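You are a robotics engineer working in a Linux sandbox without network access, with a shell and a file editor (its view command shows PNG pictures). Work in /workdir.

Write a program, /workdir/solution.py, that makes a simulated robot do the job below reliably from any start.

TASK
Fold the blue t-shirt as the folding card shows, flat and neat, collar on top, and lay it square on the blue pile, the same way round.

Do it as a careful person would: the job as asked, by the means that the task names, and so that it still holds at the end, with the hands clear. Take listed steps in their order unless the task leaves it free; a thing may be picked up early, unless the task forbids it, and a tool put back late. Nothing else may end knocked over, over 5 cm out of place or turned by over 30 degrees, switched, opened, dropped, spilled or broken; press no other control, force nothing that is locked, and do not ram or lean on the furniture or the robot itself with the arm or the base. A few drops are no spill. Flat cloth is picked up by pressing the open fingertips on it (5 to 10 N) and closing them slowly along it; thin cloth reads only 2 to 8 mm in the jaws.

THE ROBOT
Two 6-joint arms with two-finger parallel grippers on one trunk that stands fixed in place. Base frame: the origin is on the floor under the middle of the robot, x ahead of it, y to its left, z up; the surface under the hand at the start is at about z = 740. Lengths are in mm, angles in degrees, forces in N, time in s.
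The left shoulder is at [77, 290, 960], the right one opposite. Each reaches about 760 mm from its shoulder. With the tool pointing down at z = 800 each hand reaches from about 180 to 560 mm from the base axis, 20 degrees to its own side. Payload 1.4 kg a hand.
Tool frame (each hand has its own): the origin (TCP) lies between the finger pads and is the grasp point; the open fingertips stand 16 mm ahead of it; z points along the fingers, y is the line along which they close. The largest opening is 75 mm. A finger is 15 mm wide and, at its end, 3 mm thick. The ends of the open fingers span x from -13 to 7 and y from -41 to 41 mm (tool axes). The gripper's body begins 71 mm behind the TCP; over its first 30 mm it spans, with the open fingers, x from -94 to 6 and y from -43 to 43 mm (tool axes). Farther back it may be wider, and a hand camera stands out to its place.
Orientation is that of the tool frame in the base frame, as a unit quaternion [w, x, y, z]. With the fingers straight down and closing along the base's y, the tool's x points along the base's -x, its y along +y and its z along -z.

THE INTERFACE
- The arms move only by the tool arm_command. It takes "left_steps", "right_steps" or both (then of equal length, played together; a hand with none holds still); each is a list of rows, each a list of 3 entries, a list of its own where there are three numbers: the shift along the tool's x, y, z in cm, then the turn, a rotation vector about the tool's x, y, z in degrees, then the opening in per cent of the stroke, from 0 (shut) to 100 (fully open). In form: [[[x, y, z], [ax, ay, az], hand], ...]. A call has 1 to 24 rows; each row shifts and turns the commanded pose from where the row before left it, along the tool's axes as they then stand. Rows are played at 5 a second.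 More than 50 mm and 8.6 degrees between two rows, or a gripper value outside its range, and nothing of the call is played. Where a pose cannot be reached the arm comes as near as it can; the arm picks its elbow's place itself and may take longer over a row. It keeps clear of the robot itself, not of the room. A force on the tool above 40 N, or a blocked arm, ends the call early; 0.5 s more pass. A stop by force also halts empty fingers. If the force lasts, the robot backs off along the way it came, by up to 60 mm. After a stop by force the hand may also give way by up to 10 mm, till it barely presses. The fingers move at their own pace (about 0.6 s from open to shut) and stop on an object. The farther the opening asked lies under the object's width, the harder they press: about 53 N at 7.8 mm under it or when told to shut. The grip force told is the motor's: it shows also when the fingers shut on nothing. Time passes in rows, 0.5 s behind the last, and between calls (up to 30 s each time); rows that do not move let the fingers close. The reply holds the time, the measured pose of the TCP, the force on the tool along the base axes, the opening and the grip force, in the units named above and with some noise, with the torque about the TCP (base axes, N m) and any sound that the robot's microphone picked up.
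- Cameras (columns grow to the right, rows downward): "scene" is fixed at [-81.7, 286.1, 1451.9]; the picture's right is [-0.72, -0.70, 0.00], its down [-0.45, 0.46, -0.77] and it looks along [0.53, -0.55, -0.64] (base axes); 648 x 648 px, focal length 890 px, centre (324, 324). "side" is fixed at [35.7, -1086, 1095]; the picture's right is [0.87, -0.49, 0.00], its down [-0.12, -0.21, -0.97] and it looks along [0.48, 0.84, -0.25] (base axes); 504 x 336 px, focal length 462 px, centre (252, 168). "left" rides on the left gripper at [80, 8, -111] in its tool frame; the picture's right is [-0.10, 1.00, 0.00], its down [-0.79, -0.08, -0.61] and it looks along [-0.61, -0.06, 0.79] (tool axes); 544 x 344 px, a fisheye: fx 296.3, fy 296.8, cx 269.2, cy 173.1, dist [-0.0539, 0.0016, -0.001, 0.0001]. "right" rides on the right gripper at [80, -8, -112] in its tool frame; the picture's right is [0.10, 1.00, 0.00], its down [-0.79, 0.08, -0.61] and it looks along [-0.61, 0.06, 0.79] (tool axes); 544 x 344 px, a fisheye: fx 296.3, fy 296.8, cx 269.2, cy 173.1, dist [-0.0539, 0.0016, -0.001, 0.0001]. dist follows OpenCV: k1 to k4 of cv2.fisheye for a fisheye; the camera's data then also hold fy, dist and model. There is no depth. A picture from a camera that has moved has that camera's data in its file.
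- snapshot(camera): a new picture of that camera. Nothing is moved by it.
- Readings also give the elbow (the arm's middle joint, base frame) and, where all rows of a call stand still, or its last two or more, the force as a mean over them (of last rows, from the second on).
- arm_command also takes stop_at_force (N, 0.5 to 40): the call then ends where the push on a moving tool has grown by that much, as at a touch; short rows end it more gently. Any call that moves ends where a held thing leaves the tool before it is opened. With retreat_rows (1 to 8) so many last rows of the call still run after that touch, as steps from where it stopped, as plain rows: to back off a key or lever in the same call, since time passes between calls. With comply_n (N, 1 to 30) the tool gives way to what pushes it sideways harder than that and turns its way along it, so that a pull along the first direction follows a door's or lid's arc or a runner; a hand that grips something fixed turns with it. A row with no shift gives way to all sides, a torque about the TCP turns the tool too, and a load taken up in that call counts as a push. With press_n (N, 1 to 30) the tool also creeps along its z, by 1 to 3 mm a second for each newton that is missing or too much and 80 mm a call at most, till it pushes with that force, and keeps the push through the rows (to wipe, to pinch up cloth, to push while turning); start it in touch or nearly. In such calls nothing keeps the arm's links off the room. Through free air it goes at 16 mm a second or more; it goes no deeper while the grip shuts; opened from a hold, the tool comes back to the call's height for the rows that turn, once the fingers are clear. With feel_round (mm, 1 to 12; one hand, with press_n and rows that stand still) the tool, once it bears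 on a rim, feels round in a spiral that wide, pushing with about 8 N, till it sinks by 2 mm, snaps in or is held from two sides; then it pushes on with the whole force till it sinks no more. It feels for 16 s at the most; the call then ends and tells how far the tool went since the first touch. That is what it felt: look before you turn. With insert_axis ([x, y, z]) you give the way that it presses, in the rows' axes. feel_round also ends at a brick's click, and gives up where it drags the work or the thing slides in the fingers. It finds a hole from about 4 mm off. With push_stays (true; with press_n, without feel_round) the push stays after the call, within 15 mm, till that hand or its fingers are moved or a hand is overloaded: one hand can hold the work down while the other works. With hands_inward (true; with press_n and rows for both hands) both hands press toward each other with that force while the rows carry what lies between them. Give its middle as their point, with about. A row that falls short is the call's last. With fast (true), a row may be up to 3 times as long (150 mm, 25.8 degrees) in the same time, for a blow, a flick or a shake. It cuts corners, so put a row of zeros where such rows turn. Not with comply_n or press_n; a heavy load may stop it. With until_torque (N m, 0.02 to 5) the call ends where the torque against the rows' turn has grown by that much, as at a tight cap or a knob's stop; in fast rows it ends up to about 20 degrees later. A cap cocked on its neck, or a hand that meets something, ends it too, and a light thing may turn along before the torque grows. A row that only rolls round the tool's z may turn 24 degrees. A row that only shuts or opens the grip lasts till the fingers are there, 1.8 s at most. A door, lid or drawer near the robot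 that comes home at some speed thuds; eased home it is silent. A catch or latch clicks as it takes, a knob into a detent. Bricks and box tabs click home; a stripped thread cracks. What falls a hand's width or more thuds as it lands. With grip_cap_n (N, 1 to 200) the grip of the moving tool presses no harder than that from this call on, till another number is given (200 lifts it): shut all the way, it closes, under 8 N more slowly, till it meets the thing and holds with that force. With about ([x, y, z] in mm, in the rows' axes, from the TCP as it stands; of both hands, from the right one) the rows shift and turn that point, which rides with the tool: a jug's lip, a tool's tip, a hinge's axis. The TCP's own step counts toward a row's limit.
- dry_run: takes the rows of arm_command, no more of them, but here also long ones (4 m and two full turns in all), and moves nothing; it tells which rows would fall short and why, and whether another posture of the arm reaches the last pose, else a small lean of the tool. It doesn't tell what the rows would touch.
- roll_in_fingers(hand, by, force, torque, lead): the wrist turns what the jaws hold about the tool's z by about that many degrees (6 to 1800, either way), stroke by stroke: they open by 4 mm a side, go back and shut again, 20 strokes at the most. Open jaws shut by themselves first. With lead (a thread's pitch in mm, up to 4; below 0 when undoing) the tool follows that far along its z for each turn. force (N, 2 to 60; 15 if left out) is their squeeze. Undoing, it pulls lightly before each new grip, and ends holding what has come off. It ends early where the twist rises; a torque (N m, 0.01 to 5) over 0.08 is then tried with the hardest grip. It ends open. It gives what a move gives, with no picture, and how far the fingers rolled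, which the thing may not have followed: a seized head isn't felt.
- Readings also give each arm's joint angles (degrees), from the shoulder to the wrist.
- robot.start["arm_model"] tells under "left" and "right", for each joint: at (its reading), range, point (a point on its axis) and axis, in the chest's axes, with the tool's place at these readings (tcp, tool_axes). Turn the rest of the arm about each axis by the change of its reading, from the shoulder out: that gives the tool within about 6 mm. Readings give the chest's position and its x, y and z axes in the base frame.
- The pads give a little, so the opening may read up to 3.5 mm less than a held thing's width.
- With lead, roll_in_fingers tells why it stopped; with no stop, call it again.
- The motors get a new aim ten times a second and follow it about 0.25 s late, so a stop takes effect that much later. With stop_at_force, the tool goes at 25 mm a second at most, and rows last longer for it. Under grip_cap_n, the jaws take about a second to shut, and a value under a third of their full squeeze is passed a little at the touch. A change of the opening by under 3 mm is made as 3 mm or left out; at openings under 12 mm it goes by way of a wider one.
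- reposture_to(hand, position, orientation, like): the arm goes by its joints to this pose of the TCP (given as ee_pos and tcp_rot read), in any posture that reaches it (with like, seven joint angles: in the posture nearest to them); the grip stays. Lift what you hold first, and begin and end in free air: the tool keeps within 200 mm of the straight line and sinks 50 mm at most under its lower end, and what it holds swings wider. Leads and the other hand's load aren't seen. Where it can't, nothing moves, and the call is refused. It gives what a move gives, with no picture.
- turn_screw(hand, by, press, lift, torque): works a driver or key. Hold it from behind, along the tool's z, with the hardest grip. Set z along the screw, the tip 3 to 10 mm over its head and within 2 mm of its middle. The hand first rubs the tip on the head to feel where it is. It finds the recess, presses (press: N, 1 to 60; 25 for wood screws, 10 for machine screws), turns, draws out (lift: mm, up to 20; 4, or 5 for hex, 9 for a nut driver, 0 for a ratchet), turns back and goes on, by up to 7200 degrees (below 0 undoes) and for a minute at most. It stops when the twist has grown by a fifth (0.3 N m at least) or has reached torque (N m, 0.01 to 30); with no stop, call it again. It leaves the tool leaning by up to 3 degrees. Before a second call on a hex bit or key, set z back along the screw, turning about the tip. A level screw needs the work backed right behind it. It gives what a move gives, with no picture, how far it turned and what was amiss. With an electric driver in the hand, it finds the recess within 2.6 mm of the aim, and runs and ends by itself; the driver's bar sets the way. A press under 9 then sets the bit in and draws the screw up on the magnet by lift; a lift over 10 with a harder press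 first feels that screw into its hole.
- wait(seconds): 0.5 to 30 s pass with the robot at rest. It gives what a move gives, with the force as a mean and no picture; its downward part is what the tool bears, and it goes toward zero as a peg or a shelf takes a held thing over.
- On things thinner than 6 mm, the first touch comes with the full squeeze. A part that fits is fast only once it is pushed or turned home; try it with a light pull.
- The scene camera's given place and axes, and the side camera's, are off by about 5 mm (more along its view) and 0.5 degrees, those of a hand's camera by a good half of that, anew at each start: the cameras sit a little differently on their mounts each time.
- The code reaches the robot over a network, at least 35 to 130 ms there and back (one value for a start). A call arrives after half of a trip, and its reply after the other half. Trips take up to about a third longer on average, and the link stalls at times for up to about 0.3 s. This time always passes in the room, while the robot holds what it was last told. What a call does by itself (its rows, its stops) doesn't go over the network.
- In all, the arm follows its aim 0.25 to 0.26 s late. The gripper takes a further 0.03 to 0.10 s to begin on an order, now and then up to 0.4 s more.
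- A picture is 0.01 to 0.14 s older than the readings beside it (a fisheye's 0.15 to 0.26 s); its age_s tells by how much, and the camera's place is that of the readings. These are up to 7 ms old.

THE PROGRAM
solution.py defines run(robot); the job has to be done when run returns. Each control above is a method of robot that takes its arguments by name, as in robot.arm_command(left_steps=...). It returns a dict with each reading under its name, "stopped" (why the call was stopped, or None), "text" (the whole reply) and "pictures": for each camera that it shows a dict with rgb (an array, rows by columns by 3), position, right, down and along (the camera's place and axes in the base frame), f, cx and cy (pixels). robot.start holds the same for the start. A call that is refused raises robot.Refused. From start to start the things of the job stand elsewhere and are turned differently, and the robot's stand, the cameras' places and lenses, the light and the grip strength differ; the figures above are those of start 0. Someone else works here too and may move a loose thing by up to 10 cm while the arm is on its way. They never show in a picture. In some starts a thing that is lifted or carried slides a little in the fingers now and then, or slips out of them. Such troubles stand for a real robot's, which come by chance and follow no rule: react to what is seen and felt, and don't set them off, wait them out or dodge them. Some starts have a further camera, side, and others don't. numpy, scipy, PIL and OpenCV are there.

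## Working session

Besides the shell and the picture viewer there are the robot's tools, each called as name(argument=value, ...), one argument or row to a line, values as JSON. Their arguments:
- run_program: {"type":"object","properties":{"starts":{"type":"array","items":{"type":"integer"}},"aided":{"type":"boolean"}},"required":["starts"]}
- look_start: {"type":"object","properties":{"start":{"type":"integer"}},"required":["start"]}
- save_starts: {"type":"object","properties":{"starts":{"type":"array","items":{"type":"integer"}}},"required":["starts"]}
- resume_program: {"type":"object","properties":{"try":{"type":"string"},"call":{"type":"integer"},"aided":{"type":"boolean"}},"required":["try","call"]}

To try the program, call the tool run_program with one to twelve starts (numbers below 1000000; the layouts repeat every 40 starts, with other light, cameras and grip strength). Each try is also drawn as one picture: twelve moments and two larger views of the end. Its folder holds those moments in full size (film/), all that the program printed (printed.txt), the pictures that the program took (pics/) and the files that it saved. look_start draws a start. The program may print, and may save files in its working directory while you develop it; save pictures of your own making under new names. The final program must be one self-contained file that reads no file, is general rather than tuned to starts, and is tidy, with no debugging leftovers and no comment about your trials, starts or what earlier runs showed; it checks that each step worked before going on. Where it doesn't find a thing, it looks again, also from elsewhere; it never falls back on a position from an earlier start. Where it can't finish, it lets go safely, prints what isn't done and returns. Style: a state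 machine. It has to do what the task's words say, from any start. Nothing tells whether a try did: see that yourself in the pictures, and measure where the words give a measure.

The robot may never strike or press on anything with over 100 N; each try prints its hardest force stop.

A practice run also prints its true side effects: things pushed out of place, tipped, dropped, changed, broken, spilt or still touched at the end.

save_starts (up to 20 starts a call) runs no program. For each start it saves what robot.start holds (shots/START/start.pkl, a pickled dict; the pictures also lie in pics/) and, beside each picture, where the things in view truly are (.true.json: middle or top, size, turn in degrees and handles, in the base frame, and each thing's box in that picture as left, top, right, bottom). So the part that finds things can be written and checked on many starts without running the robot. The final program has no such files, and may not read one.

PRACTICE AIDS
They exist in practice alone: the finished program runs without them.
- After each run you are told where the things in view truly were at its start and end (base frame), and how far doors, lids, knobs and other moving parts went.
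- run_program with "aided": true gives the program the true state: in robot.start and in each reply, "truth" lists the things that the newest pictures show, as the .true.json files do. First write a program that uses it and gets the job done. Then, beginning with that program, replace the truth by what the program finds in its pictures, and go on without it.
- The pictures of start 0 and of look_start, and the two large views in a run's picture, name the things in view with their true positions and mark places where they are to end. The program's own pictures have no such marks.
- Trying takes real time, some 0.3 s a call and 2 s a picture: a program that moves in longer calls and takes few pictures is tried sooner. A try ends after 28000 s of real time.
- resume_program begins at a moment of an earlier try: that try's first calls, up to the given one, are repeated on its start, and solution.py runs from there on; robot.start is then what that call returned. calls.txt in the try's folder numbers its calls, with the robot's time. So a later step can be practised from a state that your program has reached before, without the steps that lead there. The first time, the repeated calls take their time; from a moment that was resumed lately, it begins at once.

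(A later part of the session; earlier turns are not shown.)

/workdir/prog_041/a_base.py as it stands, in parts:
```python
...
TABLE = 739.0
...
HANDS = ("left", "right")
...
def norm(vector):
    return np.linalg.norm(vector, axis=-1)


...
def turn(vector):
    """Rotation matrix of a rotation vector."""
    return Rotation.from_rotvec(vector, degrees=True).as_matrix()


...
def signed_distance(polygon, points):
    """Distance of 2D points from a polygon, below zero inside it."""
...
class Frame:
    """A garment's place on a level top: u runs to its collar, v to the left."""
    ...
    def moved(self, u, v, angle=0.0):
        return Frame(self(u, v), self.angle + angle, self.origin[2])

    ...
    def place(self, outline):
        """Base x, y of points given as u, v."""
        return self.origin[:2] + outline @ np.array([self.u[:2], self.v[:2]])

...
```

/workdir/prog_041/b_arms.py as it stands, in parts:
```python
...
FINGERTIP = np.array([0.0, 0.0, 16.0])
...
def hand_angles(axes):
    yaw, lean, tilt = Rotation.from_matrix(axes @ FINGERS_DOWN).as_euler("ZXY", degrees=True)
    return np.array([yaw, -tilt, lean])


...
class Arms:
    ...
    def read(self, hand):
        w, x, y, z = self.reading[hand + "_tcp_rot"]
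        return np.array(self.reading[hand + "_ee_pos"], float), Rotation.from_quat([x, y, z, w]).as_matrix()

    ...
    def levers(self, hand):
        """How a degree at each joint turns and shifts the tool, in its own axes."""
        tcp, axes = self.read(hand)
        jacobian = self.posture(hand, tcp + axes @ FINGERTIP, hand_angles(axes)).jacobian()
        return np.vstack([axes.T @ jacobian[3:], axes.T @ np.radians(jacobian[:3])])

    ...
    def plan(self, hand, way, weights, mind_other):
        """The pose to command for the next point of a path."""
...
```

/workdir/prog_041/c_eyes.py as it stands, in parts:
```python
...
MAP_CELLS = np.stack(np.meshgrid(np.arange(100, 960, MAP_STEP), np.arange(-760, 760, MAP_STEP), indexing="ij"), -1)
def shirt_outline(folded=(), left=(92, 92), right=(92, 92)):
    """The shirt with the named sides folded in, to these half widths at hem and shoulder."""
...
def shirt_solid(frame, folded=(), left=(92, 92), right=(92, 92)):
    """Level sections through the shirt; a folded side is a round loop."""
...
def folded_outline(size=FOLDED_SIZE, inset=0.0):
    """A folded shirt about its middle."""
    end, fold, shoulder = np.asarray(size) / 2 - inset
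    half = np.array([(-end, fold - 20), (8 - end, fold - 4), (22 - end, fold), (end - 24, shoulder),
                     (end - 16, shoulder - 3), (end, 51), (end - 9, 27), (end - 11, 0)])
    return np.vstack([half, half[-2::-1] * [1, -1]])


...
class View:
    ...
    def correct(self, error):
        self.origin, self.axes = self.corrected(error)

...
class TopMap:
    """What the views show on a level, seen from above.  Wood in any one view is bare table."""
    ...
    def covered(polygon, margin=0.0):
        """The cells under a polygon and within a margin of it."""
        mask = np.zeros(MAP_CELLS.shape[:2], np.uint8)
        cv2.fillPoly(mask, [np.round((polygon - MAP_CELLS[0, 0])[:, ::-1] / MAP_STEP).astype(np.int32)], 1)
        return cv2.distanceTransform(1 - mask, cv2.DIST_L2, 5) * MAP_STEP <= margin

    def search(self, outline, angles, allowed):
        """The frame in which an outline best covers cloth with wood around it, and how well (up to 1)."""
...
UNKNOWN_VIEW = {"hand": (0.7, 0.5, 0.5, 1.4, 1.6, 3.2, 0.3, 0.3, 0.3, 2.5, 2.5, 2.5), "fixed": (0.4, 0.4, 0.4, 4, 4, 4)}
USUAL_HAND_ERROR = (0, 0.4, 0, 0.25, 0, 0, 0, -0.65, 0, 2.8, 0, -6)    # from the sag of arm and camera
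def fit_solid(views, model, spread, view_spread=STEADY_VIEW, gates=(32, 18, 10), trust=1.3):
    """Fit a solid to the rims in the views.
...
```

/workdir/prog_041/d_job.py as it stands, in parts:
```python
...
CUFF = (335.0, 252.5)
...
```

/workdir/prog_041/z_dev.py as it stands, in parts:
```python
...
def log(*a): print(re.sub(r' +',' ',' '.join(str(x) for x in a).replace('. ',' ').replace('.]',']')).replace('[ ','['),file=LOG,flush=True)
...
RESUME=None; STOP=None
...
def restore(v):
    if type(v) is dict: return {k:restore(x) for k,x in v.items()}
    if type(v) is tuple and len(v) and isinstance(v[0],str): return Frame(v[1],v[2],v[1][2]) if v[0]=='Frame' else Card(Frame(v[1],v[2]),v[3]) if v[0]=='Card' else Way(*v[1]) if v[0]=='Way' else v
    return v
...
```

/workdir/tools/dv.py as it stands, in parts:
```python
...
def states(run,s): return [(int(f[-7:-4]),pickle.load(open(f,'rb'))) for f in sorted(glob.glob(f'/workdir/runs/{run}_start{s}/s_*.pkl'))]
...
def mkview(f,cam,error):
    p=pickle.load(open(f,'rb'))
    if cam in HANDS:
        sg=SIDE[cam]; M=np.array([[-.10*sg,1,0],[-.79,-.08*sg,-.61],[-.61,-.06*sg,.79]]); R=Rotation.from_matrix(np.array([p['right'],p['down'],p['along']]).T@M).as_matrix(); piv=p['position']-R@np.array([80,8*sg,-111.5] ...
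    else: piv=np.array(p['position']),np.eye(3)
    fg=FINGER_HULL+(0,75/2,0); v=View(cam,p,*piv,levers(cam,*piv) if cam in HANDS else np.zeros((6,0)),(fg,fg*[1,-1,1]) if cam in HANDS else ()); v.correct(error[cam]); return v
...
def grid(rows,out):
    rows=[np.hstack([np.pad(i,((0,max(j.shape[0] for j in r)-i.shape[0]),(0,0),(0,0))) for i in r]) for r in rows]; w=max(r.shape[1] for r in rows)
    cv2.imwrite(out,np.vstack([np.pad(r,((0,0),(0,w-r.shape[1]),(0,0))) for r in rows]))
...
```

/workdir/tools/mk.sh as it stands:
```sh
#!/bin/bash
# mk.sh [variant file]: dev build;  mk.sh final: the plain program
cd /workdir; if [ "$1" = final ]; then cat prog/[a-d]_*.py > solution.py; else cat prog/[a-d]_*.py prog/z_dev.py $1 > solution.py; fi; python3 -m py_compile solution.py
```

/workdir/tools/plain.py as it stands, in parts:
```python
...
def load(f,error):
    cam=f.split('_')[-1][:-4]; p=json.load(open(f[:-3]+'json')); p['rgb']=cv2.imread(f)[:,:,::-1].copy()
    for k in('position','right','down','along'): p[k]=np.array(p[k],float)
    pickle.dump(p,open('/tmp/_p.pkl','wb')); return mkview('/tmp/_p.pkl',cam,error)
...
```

View /workdir/v/t41.png

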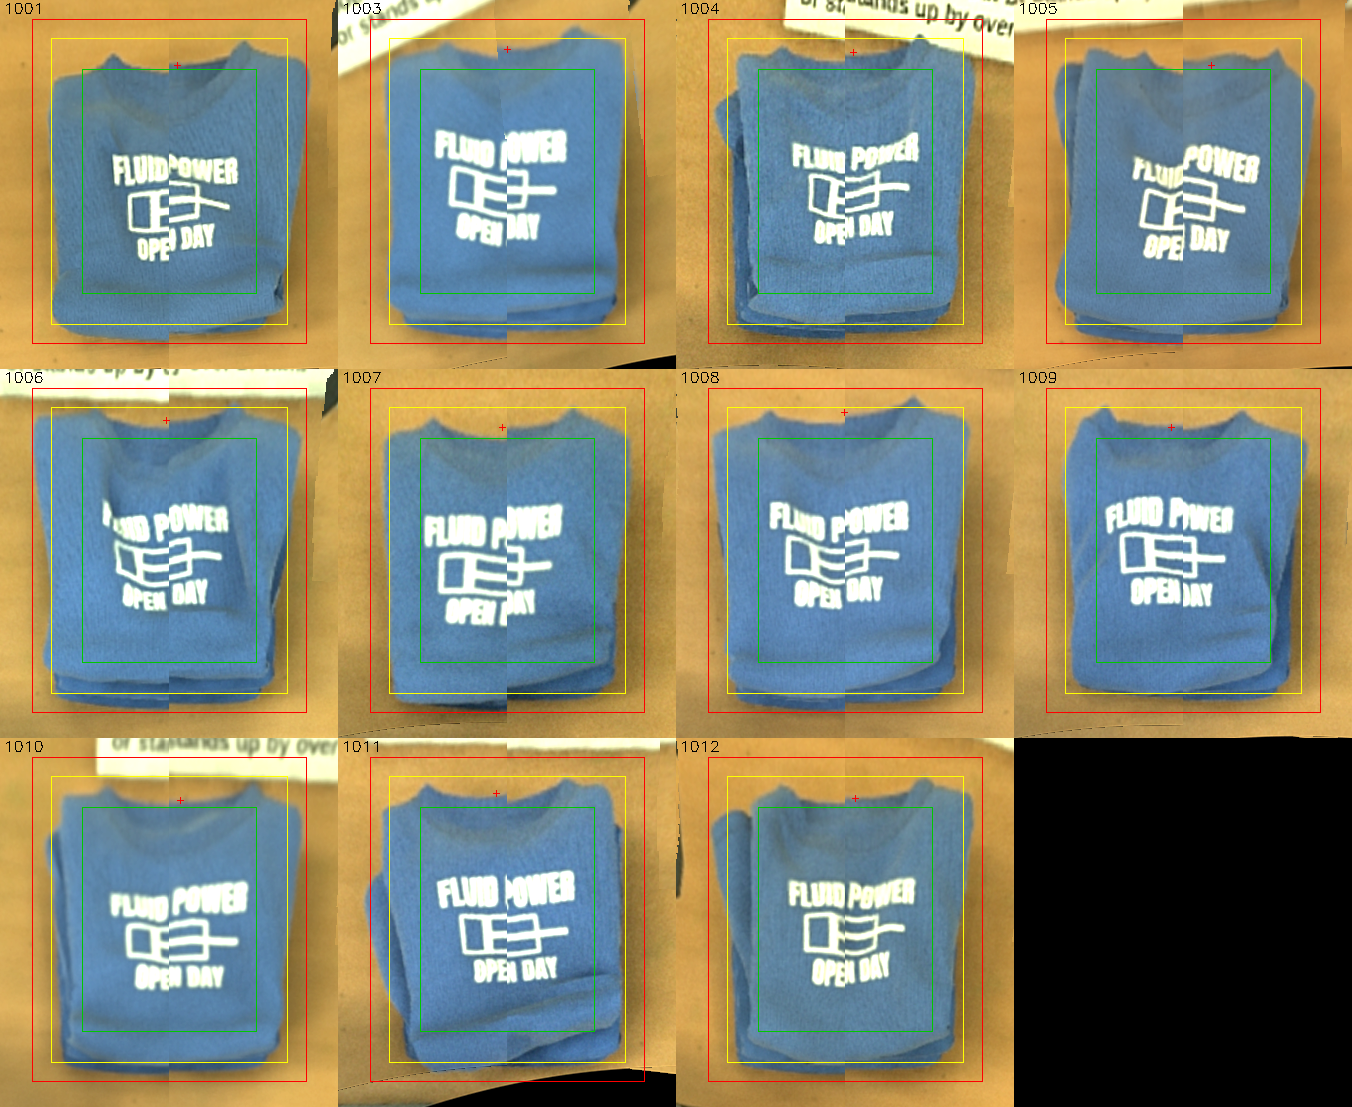

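```bash
cd /workdir; cp prog_041/solution.py solution.py; grep -v -E 'travel|search' runs/042_start1002/log.txt | cut -c1-215
```

```text
VARIANT 0
== survey call 0 t0 real0
 #6 side_views t10 | r [420 -168 909] A[90 22 0] e[-2 -2 -6] r[1 -1 -0] F[-4 -0 -1] g75.1 | l [420 352 909] A[-90 22 0] e[-2 -1 -2] r[-1 0 -0] F[-4 -1 -2] g75.1 
 errors [1.2 1.5 -0.7 -0.8 1.6 2.8 -0 -0.5 -0 2 4.3 -9.5] [1.3 -1.5 0.4 -6 1.1 5.6 0.5 -0.2 0 6.6 2.4 1 ] [0.4 -0.2 0.4 13.3 -1.6 0.3] edge (array([253.1, 4.4]), 1.0) strain 107 card [741.9 -455 ] 4.5 218.7525731419
 shirt [335.3 106 ] -2.1 () {} None
 T survey own [[-15, -180, 3], [-10, 154, 3], [338, 235, 4], [331, -270, 4]] neck [423, -19, 3] corners [[331, -270], [338, 235], [-10, 154], [-15, -180]] top 9
 pile [473.6 -280.9] 3.8 ERR (array([13.6, 13.2]), -0.2)
== draw_near call 8 t10 real30
 #10 push t19 | r [360 -25 747] A[58 0 0] e[-3 -4 3] r[-1 -1 -1] F[-0 -0 6] g59.8 | l [370 235 747] A[-62 0 0] e[-7 2 -2] r[1 -1 -1] F[-0 0 1] g59.8 
 #11 bear t20 | r [360 -25 738] A[58 0 0] e[-4 -4 12] r[-1 -1 -1] F[-2 -2 13] g59.8 | l [370 235 738] A[-62 0 0] e[-2 0 -2] r[1 -0 -0] F[-0 1 4] g59.8 
 #12 bear t21 | r [360 -25 738] A[58 0 0] e[-3 -4 12] r[-1 -1 -1] F[2 -0 6] g59.8 | l [370 235 738] A[-62 0 0] e[-2 0 -2] r[1 -0 -0] F[0 1 3] g59.8 
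 #13 push t24 | r [318 -80 738] A[66 0 0] e[-6 -17 9] r[0 -4 -1] F[3 3 -2] g59.8 | l [292 178 738] A[-54 0 0] e[-6 -0 -1] r[1 -0 -1] F[3 -0 1] g59.8 
 #14 push t25 | r [318 -80 738] A[66 0 0] e[3 -5 15] r[1 -2 -2] F[-1 -2 1] g59.8 | l [292 178 738] A[-54 0 0] e[-6 0 -1] r[1 -1 -1] F[0 -0 2] g59.8 
 #15 let_go t26 | r [318 -80 808] A[66 0 0] e[18 12 1] r[1 1 -3] F[0 -0 -1] g59.8 | l [292 178 808] A[-54 0 0] e[13 -8 1] r[1 2 1] F[-0 -1 -2] g59.8 
== inspect_shirt call 15 t26 real142
 shirt [276.1 50.9] 6.9 () {1: array([92., 92]), -1: array([92., 92])} None
 T inspect_shirt own [[-17, -173, 6], [-12, 153, 3], [334, 236, 3], [328, -268, 4]] neck [419, -17, 3] corners [[-17, -173], [328, -268], [334, 236], [-12, 153]] top 8
== fold_side call 19 t29 real158
 #21 pinch t37 | r [640 -155 767] A[-8 30 0] e[2 1 -3] r[0 1 -1] F[-3 0 0] g75.1 
 shift right [21.3 12.3 0 ]
 #23 pinch t38 | r [661 -143 761] A[-8 36 0] e[1 -1 -1] r[0 1 -1] F[-1 0 2] g33.7 
 #24 bear t40 | r [661 -143 743] A[-8 36 0] e[6 0 8] r[0 2 -0] F[-7 -2 7] g33.7 
 #25 bear t41 | r [661 -143 743] A[-8 36 0] e[7 1 8] r[0 2 -0] F[-7 -2 9] g33.7 
 #26 pinch t44 | r [663 -126 743] A[-8 38 0] e[10 -5 8] r[-2 2 -0] F[-8 -4 7] g2.0 
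 #27 lay_over t49 | r [651 154 749] A[-15 46 56] e[7 5 12] r[2 3 1] F[-6 -6 4] g2.0 
 #28 release t51 | r [650 184 819] A[-15 48 66] e[-0 -2 -27] r[-1 -1 -1] F[-0 -0 -4] g32.3 
== inspect_shirt call 28 t51 real495
 shirt [313.6 56.7] 11.6 (-1,) {1: array([92., 92]), -1: array([72.9, 80.3])} None
 T inspect_shirt own [[13, -84, 7], [-16, 156, 3], [337, 230, 2], [329, 22, 26]] neck [391, -24, 3] corners [[20, -98], [389, -81], [327, 238], [-16, 156]] top 40
== fold_side call 32 t55 real518
 #34 pinch t62 | l [593 368 765] A[27 15 0] e[-4 -1 -4] r[1 -0 0] F[-7 -1 -0] g73.1 
 shift left [-13.4 1.3 0 ]
 #36 pinch t64 | l [579 369 759] A[27 15 0] e[-1 -1 -11] r[1 -1 0] F[6 0 -1] g34.0 
 #37 bear t65 | l [579 369 741] A[27 15 0] e[2 -1 -3] r[1 -0 -0] F[-0 -1 1] g34.0 
 #38 bear t66 | l [579 369 741] A[27 15 0] e[-0 -1 -8] r[1 -1 -0] F[-8 -2 5] g34.0 
 #39 bear t68 | l [579 369 741] A[27 15 0] e[-1 -1 -8] r[1 -1 -0] F[-8 -1 8] g34.0 
 #40 pinch t70 | l [587 354 741] A[27 15 0] e[-4 4 -9] r[1 -2 0] F[-7 0 8] g2.4 
 #41 lay_over t74 | l [666 80 749] A[-2 36 -12] e[-5 2 -2] r[0 -1 0] F[-8 3 1] g2.4 
 #42 release t76 | l [674 52 819] A[-3 42 -16] e[4 -2 4] r[-0 1 -0] F[6 -3 -0] g32.3 
== inspect_shirt call 42 t76 real637
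 shirt [325.4 84.2] 9.7 (1, -1) {1: array([98 , 56.2]), -1: array([92 , 82.3])} [25.4 109.1]
 T inspect_shirt own [[-3, -106, 7], [-12, 71, 10], [329, -84, 12], [323, -4, 16]] neck [378, -37, 3] corners [[3, -121], [343, -132], [384, 63], [0, 98]] top 40
== tuck_in call 46 t80 real648
 #48 pinch t87 | l [334 185 767] A[10 0 0] e[-1 0 -1] r[1 -0 0] F[1 -0 1] g73.4 
 #49 pinch t88 | l [334 185 761] A[10 0 0] e[1 -1 -0] r[1 0 -0] F[-1 1 2] g35.4 
 #50 bear t90 | l [334 185 738] A[10 0 0] e[1 -1 -0] r[1 0 -0] F[-1 0 4] g35.4 
 #51 bear t91 | l [334 185 738] A[10 0 0] e[1 -1 -2] r[1 0 -0] F[-1 1 8] g35.4 
 #52 pinch t93 | l [335 176 738] A[10 0 0] e[2 3 -1] r[1 0 0] F[-2 3 8] g3.1 
 #53 lay_over t96 | l [347 130 748] A[10 0 0] e[-1 3 -1] r[1 0 0] F[-3 2 2] g3.1 
 #54 release t98 | l [354 101 818] A[10 0 0] e[3 -0 -1] r[1 1 -0] F[1 1 -2] g31.6 
== inspect_shirt call 54 t98 real739
 shirt [328.6 64.4] 13.9 (1, -1) {1: array([99.2, 67.7]), -1: array([76.4, 98.6])} None
 T inspect_shirt own [[-9, -86, 7], [0, 36, 8], [316, -86, 13], [322, -7, 17]] neck [376, -45, 3] corners [[-4, -101], [334, -136], [389, 53], [-11, 82]] top 40
== fold_hem call 58 t101 real751
 #60 pinch t110 | r [365 10 774] A[104 30 0] e[-1 -0 -5] r[1 -1 -0] F[-0 1 2] g73.4 | l [330 151 774] A[-76 30 0] e[-3 1 -3] r[-0 -0 0] F[1 1 1] g72.4 
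 shift left [3.6 -14.6 0 ]
 shift right [5.2 1.8 0 ]
 #63 pinch t112 | r [370 12 768] A[104 30 0] e[3 0 -3] r[1 -1 -1] F[-2 -2 0] g36.4 | l [333 137 768] A[-76 30 0] e[0 -3 -1] r[0 0 -0] F[-2 1 2] g35.4 
 #64 bear t113 | r [370 12 743] A[104 30 0] e[5 3 11] r[0 0 -1] F[-2 -2 11] g36.4 | l [333 137 743] A[-76 30 0] e[-3 -2 -1] r[0 0 -1] F[-0 2 6] g35.4 
 #65 bear t115 | r [370 12 743] A[104 30 0] e[5 4 11] r[1 1 -1] F[-2 -2 9] g36.4 | l [333 137 743] A[-76 30 0] e[-3 -2 -2] r[1 0 -1] F[-2 1 10] g35.4 
 #66 pinch t117 | r [379 14 743] A[104 30 0] e[3 8 11] r[1 1 -1] F[-6 -2 7] g5.4 | l [342 139 743] A[-76 30 0] e[-3 -2 -2] r[-0 -0 -1] F[-4 0 8] g5.4 
 #69 fold_hem t119 | r [276 -11 755] A[104 30 0] e[6 3 -1] r[-0 0 -1] F[3 2 0] g5.4 | l [239 114 755] A[-76 30 -1] e[3 -1 0] r[-0 -0 -0] F[3 -1 -2] g5.1 
 #70 lay_over t123 | r [602 49 772] A[104 30 -25] e[5 1 4] r[0 -1 -1] F[0 1 1] g5.1 | l [571 175 772] A[-76 30 15] e[-3 -2 -1] r[-1 0 -1] F[0 0 1] g5.1 
 #71 release t125 | r [602 49 842] A[104 30 -28] e[5 -2 0] r[-1 -0 -1] F[-0 -1 -2] g27.9 | l [571 175 842] A[-76 30 15] e[5 0 7] r[-0 1 1] F[5 0 -0] g28.2 
END t130 real928 ['fold the hem up', 'lay the shirt on the pile']
```

```bash
cd /workdir && python3 - <<'E'
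import pickle,numpy as np,collections
d=pickle.load(open('runs/042_start1002/s_058.pkl','rb'))
d['name']='inspect_shirt'; d['job']['shirt']=('Frame',np.array([265.,100.,739.]),-1.0); d['job']['tries']=collections.Counter({'fold the hem up':2})
for k in('aim','way','reading','drift','trim'): d['arms'].pop(k,None)
pickle.dump(d,open('runs/042_start1002/s_047.pkl','wb'))
E
cat > var/v39.py <<'E'
STOP='inspect_bundle'; RESUME={1002:('042',47)}
def variant(): log('VARIANT',0)
E
tools/mk.sh var/v39.py
```

```text
(no output)
```

resume_program(
  try="runs/041_start1002",
  call=47,
  aided=true,
)

```text
start 1002: the program ran to its end; ended at 115 s after 19 calls; force stops 1, the hardest at 40 N; side effects: none; picture: runs/043_start1002/film.png
truly, at the start (base frame, mm): blue t-shirt middle [554.0, 81.0, 742.0], its own corners (two of the hem, then the upper outer ends) [[314.0, -73.0, 742.0], [331.0, 260.0, 742.0], [682.0, 328.0, 743.0], [656.0, -176.0, 743.0]], the middle of its top edge [757.0, 71.0, 742.0], 100% lying open; folded blue t-shirt middle [461.0, -295.0, 792.0], turned -86.0 degrees; folded blue t-shirt middle [474.0, -292.0, 771.0], turned -85.0 degrees; folded blue t-shirt middle [467.0, -290.0, 750.0], turned -88.0 degrees
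truly, at the end (base frame, mm): blue t-shirt middle [514.0, 81.0, 756.0], its own corners (two of the hem, then the upper outer ends) [[595.0, 66.0, 770.0], [572.0, 98.0, 793.0], [554.0, 16.0, 751.0], [562.0, 136.0, 756.0]], the middle of its top edge [619.0, 79.0, 742.0], 23% lying open; folded blue t-shirt middle [461.0, -298.0, 792.0], turned -86.0 degrees; folded blue t-shirt middle [474.0, -294.0, 771.0], turned -85.0 degrees; folded blue t-shirt middle [468.0, -291.0, 750.0], turned -88.0 degrees
```

```bash
cd /workdir; cp prog_041/solution.py solution.py; grep -v -E 'search' runs/043_start1002/log.txt | cut -c1-235; grep -E 'errors|^ shirt|T survey' runs/040_start402/log.txt | head -4 | cut -c1-220
```

```text
VARIANT 0
== inspect_shirt call 47 t0 real0
 #48 travel t85 | r [285 -38 939] A[0 0 0] e[0 3 -6] r[-1 -1 -1] F[-4 -2 -1] g73.8 | l [285 232 939] A[0 0 0] e[-1 2 -2] r[-1 -1 0] F[1 -2 2] g73.4 
 shirt [273.7 117.2] -0.8 (1, -1) {1: array([37.9, 74.5]), -1: array([85.2, 99.4])} None
 T inspect_shirt own [[1, -43, 7], [3, 15, 14], [355, -95, 20], [353, 23, 19]] neck [411, -29, 3] corners [[-13, -98], [411, -111], [401, 58], [-14, 26]] top 29
== fold_hem call 51 t85 real9
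 #52 travel t94 | r [295 43 825] A[89 40 0] e[2 2 -6] r[-1 -1 -0] F[0 0 2] g73.8 | l [296 143 825] A[-91 40 0] e[-5 3 -1] r[-0 -0 -1] F[-3 0 -0] g73.4 
 #53 pinch t95 | r [295 43 775] A[89 40 0] e[-3 0 -9] r[-0 -1 0] F[-1 0 2] g73.8 | l [296 143 775] A[-91 40 0] e[-10 2 0] r[-1 0 -1] F[-0 -0 2] g73.4 
 shift left [6.5 -1.6 0 ]
 shift right [-4.4 6.1 0 ]
 #56 pinch t96 | r [290 49 769] A[89 40 0] e[-1 -2 -9] r[-1 -1 1] F[-1 -2 2] g35.7 | l [303 142 769] A[-91 40 0] e[4 -2 2] r[-1 0 -0] F[-2 -0 2] g35.7 
 #57 bear t98 | r [290 49 744] A[89 40 0] e[12 15 9] r[-1 3 -2] F[-2 -4 10] g35.7 | l [303 142 744] A[-91 40 0] e[-1 -1 0] r[-1 0 -1] F[-1 0 4] g35.4 
 #58 bear t100 | r [290 49 744] A[89 40 0] e[13 15 9] r[-1 3 -2] F[-4 -4 11] g35.7 | l [303 142 744] A[-91 40 0] e[-1 -0 -1] r[-1 0 -1] F[-0 -0 10] g35.4 
 #59 pinch t102 | r [299 49 744] A[89 40 0] e[17 19 10] r[-0 3 -3] F[-3 -2 9] g4.4 | l [312 142 744] A[-91 40 0] e[-4 -0 -2] r[-1 0 -1] F[-3 -1 10] g4.1 
 #62 fold_hem t104 | r [232 50 756] A[89 40 0] e[5 4 -4] r[-1 0 0] F[2 3 -2] g4.4 | l [244 143 756] A[-91 40 -2] e[3 -2 3] r[-0 0 -1] F[2 -0 -2] g4.1 
 #63 lay_over t108 | r [573 54 772] A[89 40 -15] e[-1 4 -2] r[-0 -0 0] F[0 0 3] g4.4 | l [574 147 772] A[-91 40 15] e[-10 -2 0] r[-1 0 -1] F[1 -1 1] g4.1 
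 #64 release t110 | r [573 54 842] A[89 40 -15] e[3 -2 -7] r[-2 -1 0] F[1 1 -2] g27.5 | l [574 147 842] A[-91 40 15] e[-2 -1 4] r[-1 0 1] F[4 -0 -0] g27.9 
 #65 travel t114 | r [290 -310 910] A[0 0 0] e[-3 3 -3] r[-2 -1 -1] F[3 0 0] g74.5 | l [300 330 910] A[0 0 0] e[-4 1 2] r[-0 -1 0] F[3 -0 0] g74.8 
END t114 real185 ['fold the hem up', 'lay the shirt on the pile']
 errors [0.8 1.4 -0.7 -0.5 1.7 2.1 -0.2 -1 -0 2.1 5.1 -9.9] [1 -1.8 0.5 -5.7 1.1 5.1 -0.1 -0.5 -0 2.9 4.9 1.4] [0.3 -0.3 0.5 18.6 7.9 -7.3] edge (array([247.9, 4.3]), 1.0) strain 102 card [739.8 -457.2] 5.0 220.746858157
 shirt [330.5 102.3] -1.7 () {} None
 T survey own [[-11, -176, 3], [-4, 158, 3], [344, 236, 4], [334, -268, 4]] neck [427, -18, 3] corners [[334, -268], [344, 236], [-4, 158], [-11, -176]] top 9
 shirt [264.8 86.2] 2.5 () {1: array([92., 92]), -1: array([92., 92])} None
```

```bash
cd /workdir && cat > tools/t60.py <<'E'
# height (felt - planned) at the first bear of each press, by state and hand
import re,glob,sys,numpy as np,collections
T=collections.defaultdict(list)
for run in sys.argv[1:]:
  for l in sorted(glob.glob('/workdir/runs/%s_start*/log.txt'%run)):
    t=open(l).read(); s=int(l.split('start')[1].split('/')[0]); row={}
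    for b in re.split(r'^== ',t,flags=re.M)[1:]:
        name=b.split()[0]; ls=[x for x in b.split('\n') if ' bear ' in x]
        if not ls: continue
        for h,e,f in re.findall(r'\| ([rl]) \[.*?\] A\[.*?\] e\[(.*?)\] r\[.*?\] F\[(.*?)\]',ls[-1]):
            row.setdefault((name,h),[float(x) for x in e.split()])
    er=re.search(r'errors \[(.*?)\] \[(.*?)\]',t)
    if not er: continue
    g=lambda n,h:'%3d'%row[n,h][2] if (n,h) in row else '  .'
    xy=lambda n,h:'%3d'%np.hypot(*row[n,h][:2]) if (n,h) in row else '  .'
    T[s%40].append(' '.join(h+':'+''.join(g(n,h) for n in('draw_near','fold_side','fold_hem','pick_up'))+' /'+xy('fold_hem',h)+xy('pick_up',h) for h in 'lr')+'  wrist '+' '.join(x.split()[3] for x in er.groups()))
for k in sorted(T): print('%2d'%k,T[k][-1])
E
python3 tools/t60.py 031 032 033 035 037 038 039 040
```

```text
 0 l:  .  5  5  3 / 11  3 r:  .-14 -2-12 /  1  5  wrist -2 0.8
 1 l:  1 -7  0 -5 /  2  2 r: 12  7 10  6 / 12  1  wrist 0.2 -3.2
 2 l: -2 -8  1 -7 /  1  2 r: 12 11 12 10 / 16  3  wrist -0.5 -5.7
 3 l:  . -8  2 -9 /  4  4 r:  .  0  3  0 /  4  3  wrist 1.8 -0.1
 4 l:  . -5  2 -7 /  2  4 r:  .  1  3  2 /  3  2  wrist -1.1 -2.2
 5 l:  1 -2  2 -2 /  6  2 r:  6  6  5  5 / 15  1  wrist -2.8 -6.2
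 6 l:  0 -7  2 -3 /  5  4 r:  3  2  4  3 /  8  2  wrist 0.7 -2.1
 7 l:  .  0  4  1 / 11  3 r:  . -3  4 -4 /  7  1  wrist -0.2 0.2
 8 l:  4  4  4  4 /  7  4 r:  1 -4  4 -4 /  8  4  wrist -3.2 -0.6
 9 l:  .  5  6  4 /  6  4 r:  . -6  2 -7 /  6  3  wrist 0.9 2
10 l:  . -4  4 -3 / 11  2 r:  .  1  3  1 /  6  7  wrist 0 -1.9
11 l:  .  4  4  2 /  5  2 r:  .-10  2-10 /  2  2  wrist -3.5 1.3
12 l:  1 -4  2 -4 /  4  4 r:  4  1  4  1 /  7  2  wrist -0.1 -2.3
13 l:  .  0  3 -1 /  4  3 r:  .-10  3-11 /  5  7  wrist 1.9 3.5
14 l:  1 -2  2 -2 /  4  1 r:  4  4  5  2 /  7  1  wrist -1.3 -1.2
15 l:  2 -5  1 -6 /  1  2 r:  5  0  5 -3 /  6  0  wrist 0.7 -2.5
16 l:  . -4  1 -2 /  2  3 r:  . -7  2 -6 /  4  2  wrist -0.5 1.8
17 l:  .  0  3 -1 /  6  3 r:  . -1  3 -1 /  5  5  wrist 0 0.9
18 l:  . -7  1 -3 /  3  4 r:  .  3  5  5 /  8  2  wrist 2.3 -1.7
19 l:  . -9  0 -9 /  1  2 r:  . -1  3  0 /  4  2  wrist 0.9 -0.5
20 l:  .  4 -1  3 /  3  1 r:  . -1  4  0 /  8  1  wrist -4.5 -2.6
21 l:  0 -4  1 -1 /  8  2 r:  3  3  3  4 / 10  1  wrist -2.5 -4.1
22 l: -5 -6  4 -7 /  8  3 r: 10  2  5  2 /  2  3  wrist 3.2 -0.1
23 l:  .  0  4  1 /  7  1 r:  . -1  4  0 /  7  1  wrist -0.7 -1.8
26 l:  3 -2  5 -1 / 14  2 r:  6  3  6  3 / 12  1  wrist 1.3 -2.4
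27 l:  .  1  4  0 /  6  1 r:  .  2  3  4 /  4  1  wrist -0 0.1
28 l:  . -4  2 -5 /  2  2 r:  . -3  1 -5 /  2  2  wrist 0.2 -0.4
30 l:  . -6  2 -6 /  5  3 r:  .  0  5  2 /  8  3  wrist 0.2 0.2
31 l:  4  2  6  4 /  6  6 r:  2 -3  4  0 /  5  3  wrist 2.7 1.4
32 l:  5  6  3  6 /  2  3 r: -5-12  0-11 /  3  2  wrist -2.8 2.1
33 l:  2 -2  2 -4 /  7  1 r:  5 -1  4 -2 /  3  2  wrist -1.9 -1.5
35 l:  2 -2  3  1 /  8  3 r: -1 -6  2 -3 /  3  4  wrist 0.8 2.8
36 l:  .-10  2 -7 /  5  3 r:  . -3  5  0 /  5  5  wrist 1.5 1.8
37 l:  0 -5  2 -6 /  3  1 r:  3  1  4 -1 /  4  1  wrist -0.1 -2.8
38 l:  . -5  .  . /  .  . r:  .  4  .  . /  .  .  wrist 1.8 -0.4
39 l:  .  2  4  2 /  9  0 r:  .  0  3  1 /  2  5  wrist -1.3 0.8
```

```bash
cd /workdir && cat > tools/t61.py <<'E'
import sys,json; sys.path.insert(0,'/workdir/tools'); from dv import *
np.set_printoptions(precision=1,suppress=True)
D='/workdir/runs/041_start1002/pics/'
def load(n,error):
    f=glob.glob(D+'%03d_*.png'%n)[0]; cam=f.split('_')[-1][:-4]; p=json.load(open(f[:-3]+'json')); p['rgb']=cv2.imread(f)[:,:,::-1].copy()
    for k in('position','right','down','along'): p[k]=np.array(p[k],float)
    pickle.dump(p,open('/tmp/_p.pkl','wb')); return mkview('/tmp/_p.pkl',cam,error)
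err={**{h:np.array(USUAL_HAND_ERROR,float) for h in HANDS},'scene':np.zeros(6)}
vs=[load(n,err) for n in(2,3,4,8,9)]; sh=TopMap(vs[:3]).search(shirt_outline(),range(-44,45,4),np.ones(MAP_CELLS.shape[:2],bool))[0]
for use,g in((vs[:3],(45,28,14,7)),(vs,(24,12,6))):
    x,e=fit_solid(use,lambda x:shirt_solid(sh.moved(*x)),(30,30,5),UNKNOWN_VIEW,g,trust=6); sh=sh.moved(*x)
    for v in vs:
        if v.camera in e: v.correct(e[v.camera])
    for c in e: err[c]=err[c]+e[c]
print(err,sh.origin,sh.angle)
def tip(v):
    e=v.levers[:,:6]@err[v.camera][:6]; tcp=v.pivot+v.pivot_axes@e[3:]; ax=v.pivot_axes@turn(e[:3]); return (tcp+ax@FINGERTIP).round(),hand_angles(ax).round()
P=Frame((474,-281),4,802); sh=Frame((265,100),0); ims=[]
for ns,hov in(((21,22,23),(27,)),((39,40,41),(45,)),((57,58,59),(63,64)),((77,78,79),(83,84)),((95,96,97),(101,102))):
    views=[load(n,err) for n in ns]; top=TopMap(views); top.cloth&=~TopMap.covered(P.place(folded_outline()),40)
    m={s:top.search(shirt_outline(s),sh.angle+np.arange(-18,19,3),norm(MAP_CELLS-sh.origin[:2])<140) for s in((),(1,),(-1,),(1,-1))}; fo=max(m,key=lambda s:m[s][1]); g,sc=m[fo]
    x=fit_solid(views,lambda x:shirt_solid(g.moved(*x[:3]),fo,92+x[3:5],92+x[5:7]),(20,15,4,10,10,10,10),trust=2)[0]; sh=g.moved(*x[:3])
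    print(fo,'%.2f'%sc,sh.origin,round(sh.angle,1),92+x[3:],[tip(load(n,err)) for n in hov])
    if len(ims)<3: ims.append(plan(views+[load(n,err) for n in hov],Frame((250,100),0),TABLE+5,[sh.place(shirt_outline(fo,92+x[3:5],92+x[5:7]))],k=.75))
grid([ims],'/workdir/v/p1002.png')
E
python3 tools/t61.py
```

```text
{'left': array([  0.8,   1.5,  -0.7,  -0.6,   1.7,   2.4,  -0.4,  -0.6,   0. ,   3.9,   1.7, -10. ]), 'right': array([ 1.4, -1.5,  0.2, -5.6,  1. ,  5.4,  0.6, -0.1,  0. ,  7.1,  2.7,  0.7]), 'scene': array([ 0.5, -0.1,  0.4, 11.2, -3.8, -0.2])} [332.6 105.9 739. ] -2.0919684009878594
() 0.88 [260.2  88.  739. ] 0.3 [92. 92. 92. 92.] [(array([ 612., -187.,  813.]), array([-12.,  24.,  -0.]))]Traceback (most recent call last):
  File "/workdir/tools/t61.py", line 24, in <module>
    if len(ims)<3: ims.append(plan(views+[load(n,err) for n in hov],Frame((250,100),0),TABLE+5,[sh.place(shirt_outline(fo,92+x[3:5],92+x[5:7]))],k=.75))
                              ~~~~^^^^^^^^^^^^^^^^^^^^^^^^^^^^^^^^^^^^^^^^^^^^^^^^^^^^^^^^^^^^^^^^^^^^^^^^^^^^^^^^^^^^^^^^^^^^^^^^^^^^^^^^^^^^^^^^^^^^^
  File "/workdir/tools/dv.py", line 22, in plan
    t=views[0].lens['truth'].get('shirt')
      ~~~~~~~~~~~~~^^^^^^^^^
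KeyError: 'truth'
```

View /workdir/v/p1002.png

```text
The path /workdir/v/p1002.png does not exist. Please provide a valid path.
```

```bash
cd /workdir && sed -i "s/views\[0\].lens\['truth'\].get('shirt')/views[0].lens.get('truth',{}).get('shirt')/" tools/dv.py && python3 tools/t61.py
```

```text
{'left': array([  0.8,   1.5,  -0.7,  -0.6,   1.7,   2.4,  -0.4,  -0.6,   0. ,   3.9,   1.7, -10. ]), 'right': array([ 1.4, -1.5,  0.2, -5.6,  1. ,  5.4,  0.6, -0.1,  0. ,  7.1,  2.7,  0.7]), 'scene': array([ 0.5, -0.1,  0.4, 11.2, -3.8, -0.2])} [332.6 105.9 739. ] -2.0919684009878594
() 0.88 [260.2  88.  739. ] 0.3 [92. 92. 92. 92.] [(array([ 612., -187.,  813.]), array([-12.,  24.,  -0.]))]
(-1,) 0.82 [262.9  82.  739. ] 0.5 [92.  92.  53.2 78.8] [(array([594., 337., 765.]), array([17., 15.,  0.]))]
(1, -1) 0.73 [269.6 115.7 739. ] -0.7 [37.1 75.3 85.5 98.5] [(array([293., 139., 775.]), array([-91.,  39.,   0.])), (array([303.,  30., 791.]), array([90., 41., -2.]))]
(1, -1) 0.75 [269.7 103.8 739. ] -0.5 [48.6 87.5 75.1 87.8] [(array([292., 137., 775.]), array([-88.,  39.,   0.])), (array([305.,  29., 791.]), array([93., 41., -2.]))]
(1, -1) 0.73 [266.1 106.5 739. ] -0.7 [42.4 91.3 79.4 86.3] [(array([293., 133., 775.]), array([-91.,  39.,   0.])), (array([298.,  26., 791.]), array([89., 41., -2.]))]
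```

View /workdir/v/p1002.png

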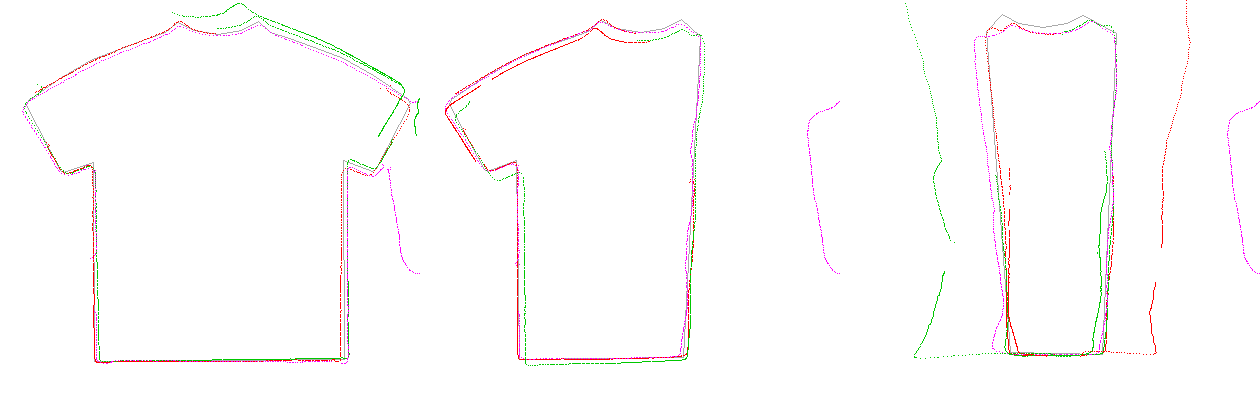

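```bash
cd /workdir && cat > tools/t62.py <<'E'
import sys; sys.path.insert(0,'/workdir/tools'); from dv import *
import collections
T=collections.defaultdict(list)
for run in sys.argv[1:]:
  for d in sorted(glob.glob('/workdir/runs/%s_start*'%run)):
    s=int(d.split('start')[1]); st=states(run,s); t=open(d+'/log.txt').read()
    f=[x for n,x in st if x['name']=='fold_side']; dn=[x for n,x in st if x['name']=='draw_near']
    if not f or not dn: continue
    o=[]
    for x in(dn[0],f[0]):
        J=restore(x['job']); c=J['shirt'](CUFF[0],-CUFF[1]); o.append(signed_distance(J['pile'].place(folded_outline()),c[None,:2])[0])
    b=[b for b in re.split(r'^== ',t,flags=re.M) if b.startswith('fold_side')][0]
    m=re.findall(r'(?:pinch|bear) t\d+ \| r \[.*?\] A\[(.*?)\] e\[(.*?)\] r\[.*?\] F\[(.*?)\]',b)
    T[s%40].append('%s %3d>%3d A[%s] hover e[%s] F[%s] last F[%s]'%(run,o[0],o[1],*m[0],m[-1][2]))
for k in sorted(T,key=lambda k:int(T[k][-1].split('>')[1][:3]))[:16]: print('%2d'%k,T[k][-1])
E
python3 tools/t62.py 036 037 038 039 040; grep -A12 'draw_near' runs/040_start402/log.txt | grep -E 'push|shirt' | cut -c1-200; cat tools/t55.py
```

```text
32 039 160> 62 A[-20 25 0] hover e[-3 -3 -2] F[-0 0 2] last F[-5 -3 8]
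 2 040 101> 64 A[-11 24 0] hover e[7 2 3] F[1 1 1] last F[-6 -2 8]
31 036 166> 86 A[-14 14 0] hover e[-3 2 -5] F[-6 -0 -1] last F[2 -1 9]
 5 039 193>105 A[-13 15 0] hover e[-2 -2 -7] F[0 -1 1] last F[-9 -3 6]
15 038 183>119 A[-25 0 0] hover e[-2 -0 -2] F[-1 0 0] last F[-7 -4 7]
 8 040 209>119 A[-14 11 0] hover e[-2 -1 -2] F[-0 0 1] last F[6 -1 9]
37 038 191>132 A[-11 14 0] hover e[-3 -1 -4] F[-8 -0 0] last F[-8 -3 9]
33 038 255>152 A[-11 5 0] hover e[1 -3 -3] F[-5 -1 -0] last F[-7 -4 7]
26 036 192>157 A[-11 10 0] hover e[-2 0 -3] F[-8 -1 0] last F[0 -2 9]
12 040 185>159 A[-12 14 0] hover e[-4 0 -5] F[-7 -1 0] last F[-8 -2 8]
14 039 266>161 A[-6 17 0] hover e[1 -2 -4] F[1 1 1] last F[-8 -4 5]
 1 039 220>206 A[-6 34 0] hover e[-0 -4 -9] F[-6 -3 1] last F[-8 -5 7]
 6 038 270>232 A[-6 20 0] hover e[-1 -0 -1] F[1 1 0] last F[-6 -3 5]
22 040 242>306 A[4 28 0] hover e[-1 -0 -3] F[-3 -1 1] last F[-7 -4 8]
 #10 push t22 | r [357 -29 747] A[58 0 0] e[-4 -5 4] r[-1 -2 -1] F[-0 2 7] g59.9 | l [365 231 747] A[-62 0 0] e[-8 3 -1] r[1 -1 -1] F[-0 1 2] g59.9 
 #13 push t27 | r [296 -46 738] A[62 0 0] e[-3 -8 11] r[-1 -2 -1] F[3 3 2] g60.2 | l [285 213 738] A[-58 0 0] e[-6 0 -0] r[1 -1 -1] F[4 -0 4] g59.9 
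 #14 push t28 | r [296 -46 738] A[62 0 0] e[-5 -4 13] r[-1 -2 -1] F[-3 -4 1] g59.9 | l [285 213 738] A[-58 0 0] e[-6 1 -0] r[1 -1 -1] F[-0 1 4] g59.9 
== inspect_shirt call 15 t30 real162
import sys; sys.path.insert(0,'/workdir/tools'); from dv import *
np.set_printoptions(precision=0,suppress=True)
O=pickle.load(open('/workdir/v/cards.pkl','rb'))
class R: pass
r=R(); r.start=pickle.load(open('/workdir/shots/0/start.pkl','rb'))
class H:
    def push(s,a,b,spots,*k): s.goal=b; s.spots=spots
for l,o in sorted(O.items()):
    J=restore(states(o['run'],o['s'])[1][1]['job']); res=[]
    for card in (NO_CARD,Card(Frame(*o['card'][:2]),o['card'][2])):
        j=Job.__new__(Job); j.__dict__.update(J); j.arms=A=Arms(r); A.card=card; j.hands=H(); sh=j.shirt; t=time.time(); j.draw_near(); g=j.shirt
        A.card=Card(Frame(*o['card'][:2]),o['card'][2]); a=A.reachable('right',g(CUFF[0],-CUFF[1]+11,-8),(g.angle-15,0,0),(2,1,8))
        res.append('%s %d strain %d room %d A %s %s'%(sh.local(g.origin),g.angle-sh.angle,j.strain(g),j.cuff_room(g),a[0]-(g.angle-15,0,0),[s[0]>300 for s in j.hands.spots.values()] if g is not sh else ''))
    if g is not sh: print(l,res[0] if res[0]!=res[1] else '','->',res[1],'%.1fs'%(time.time()-t))
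```

```bash
cd /workdir; ls; cmp solution.py prog_041/solution.py && echo same; wc -l solution.py
```

```text
__pycache__
pics
prog
prog_019
prog_022
prog_024
prog_025
prog_033
prog_036
prog_039
prog_040
prog_041
runs
shots
solution.py
src
start0
tools
v
var
same
1375 solution.py
```

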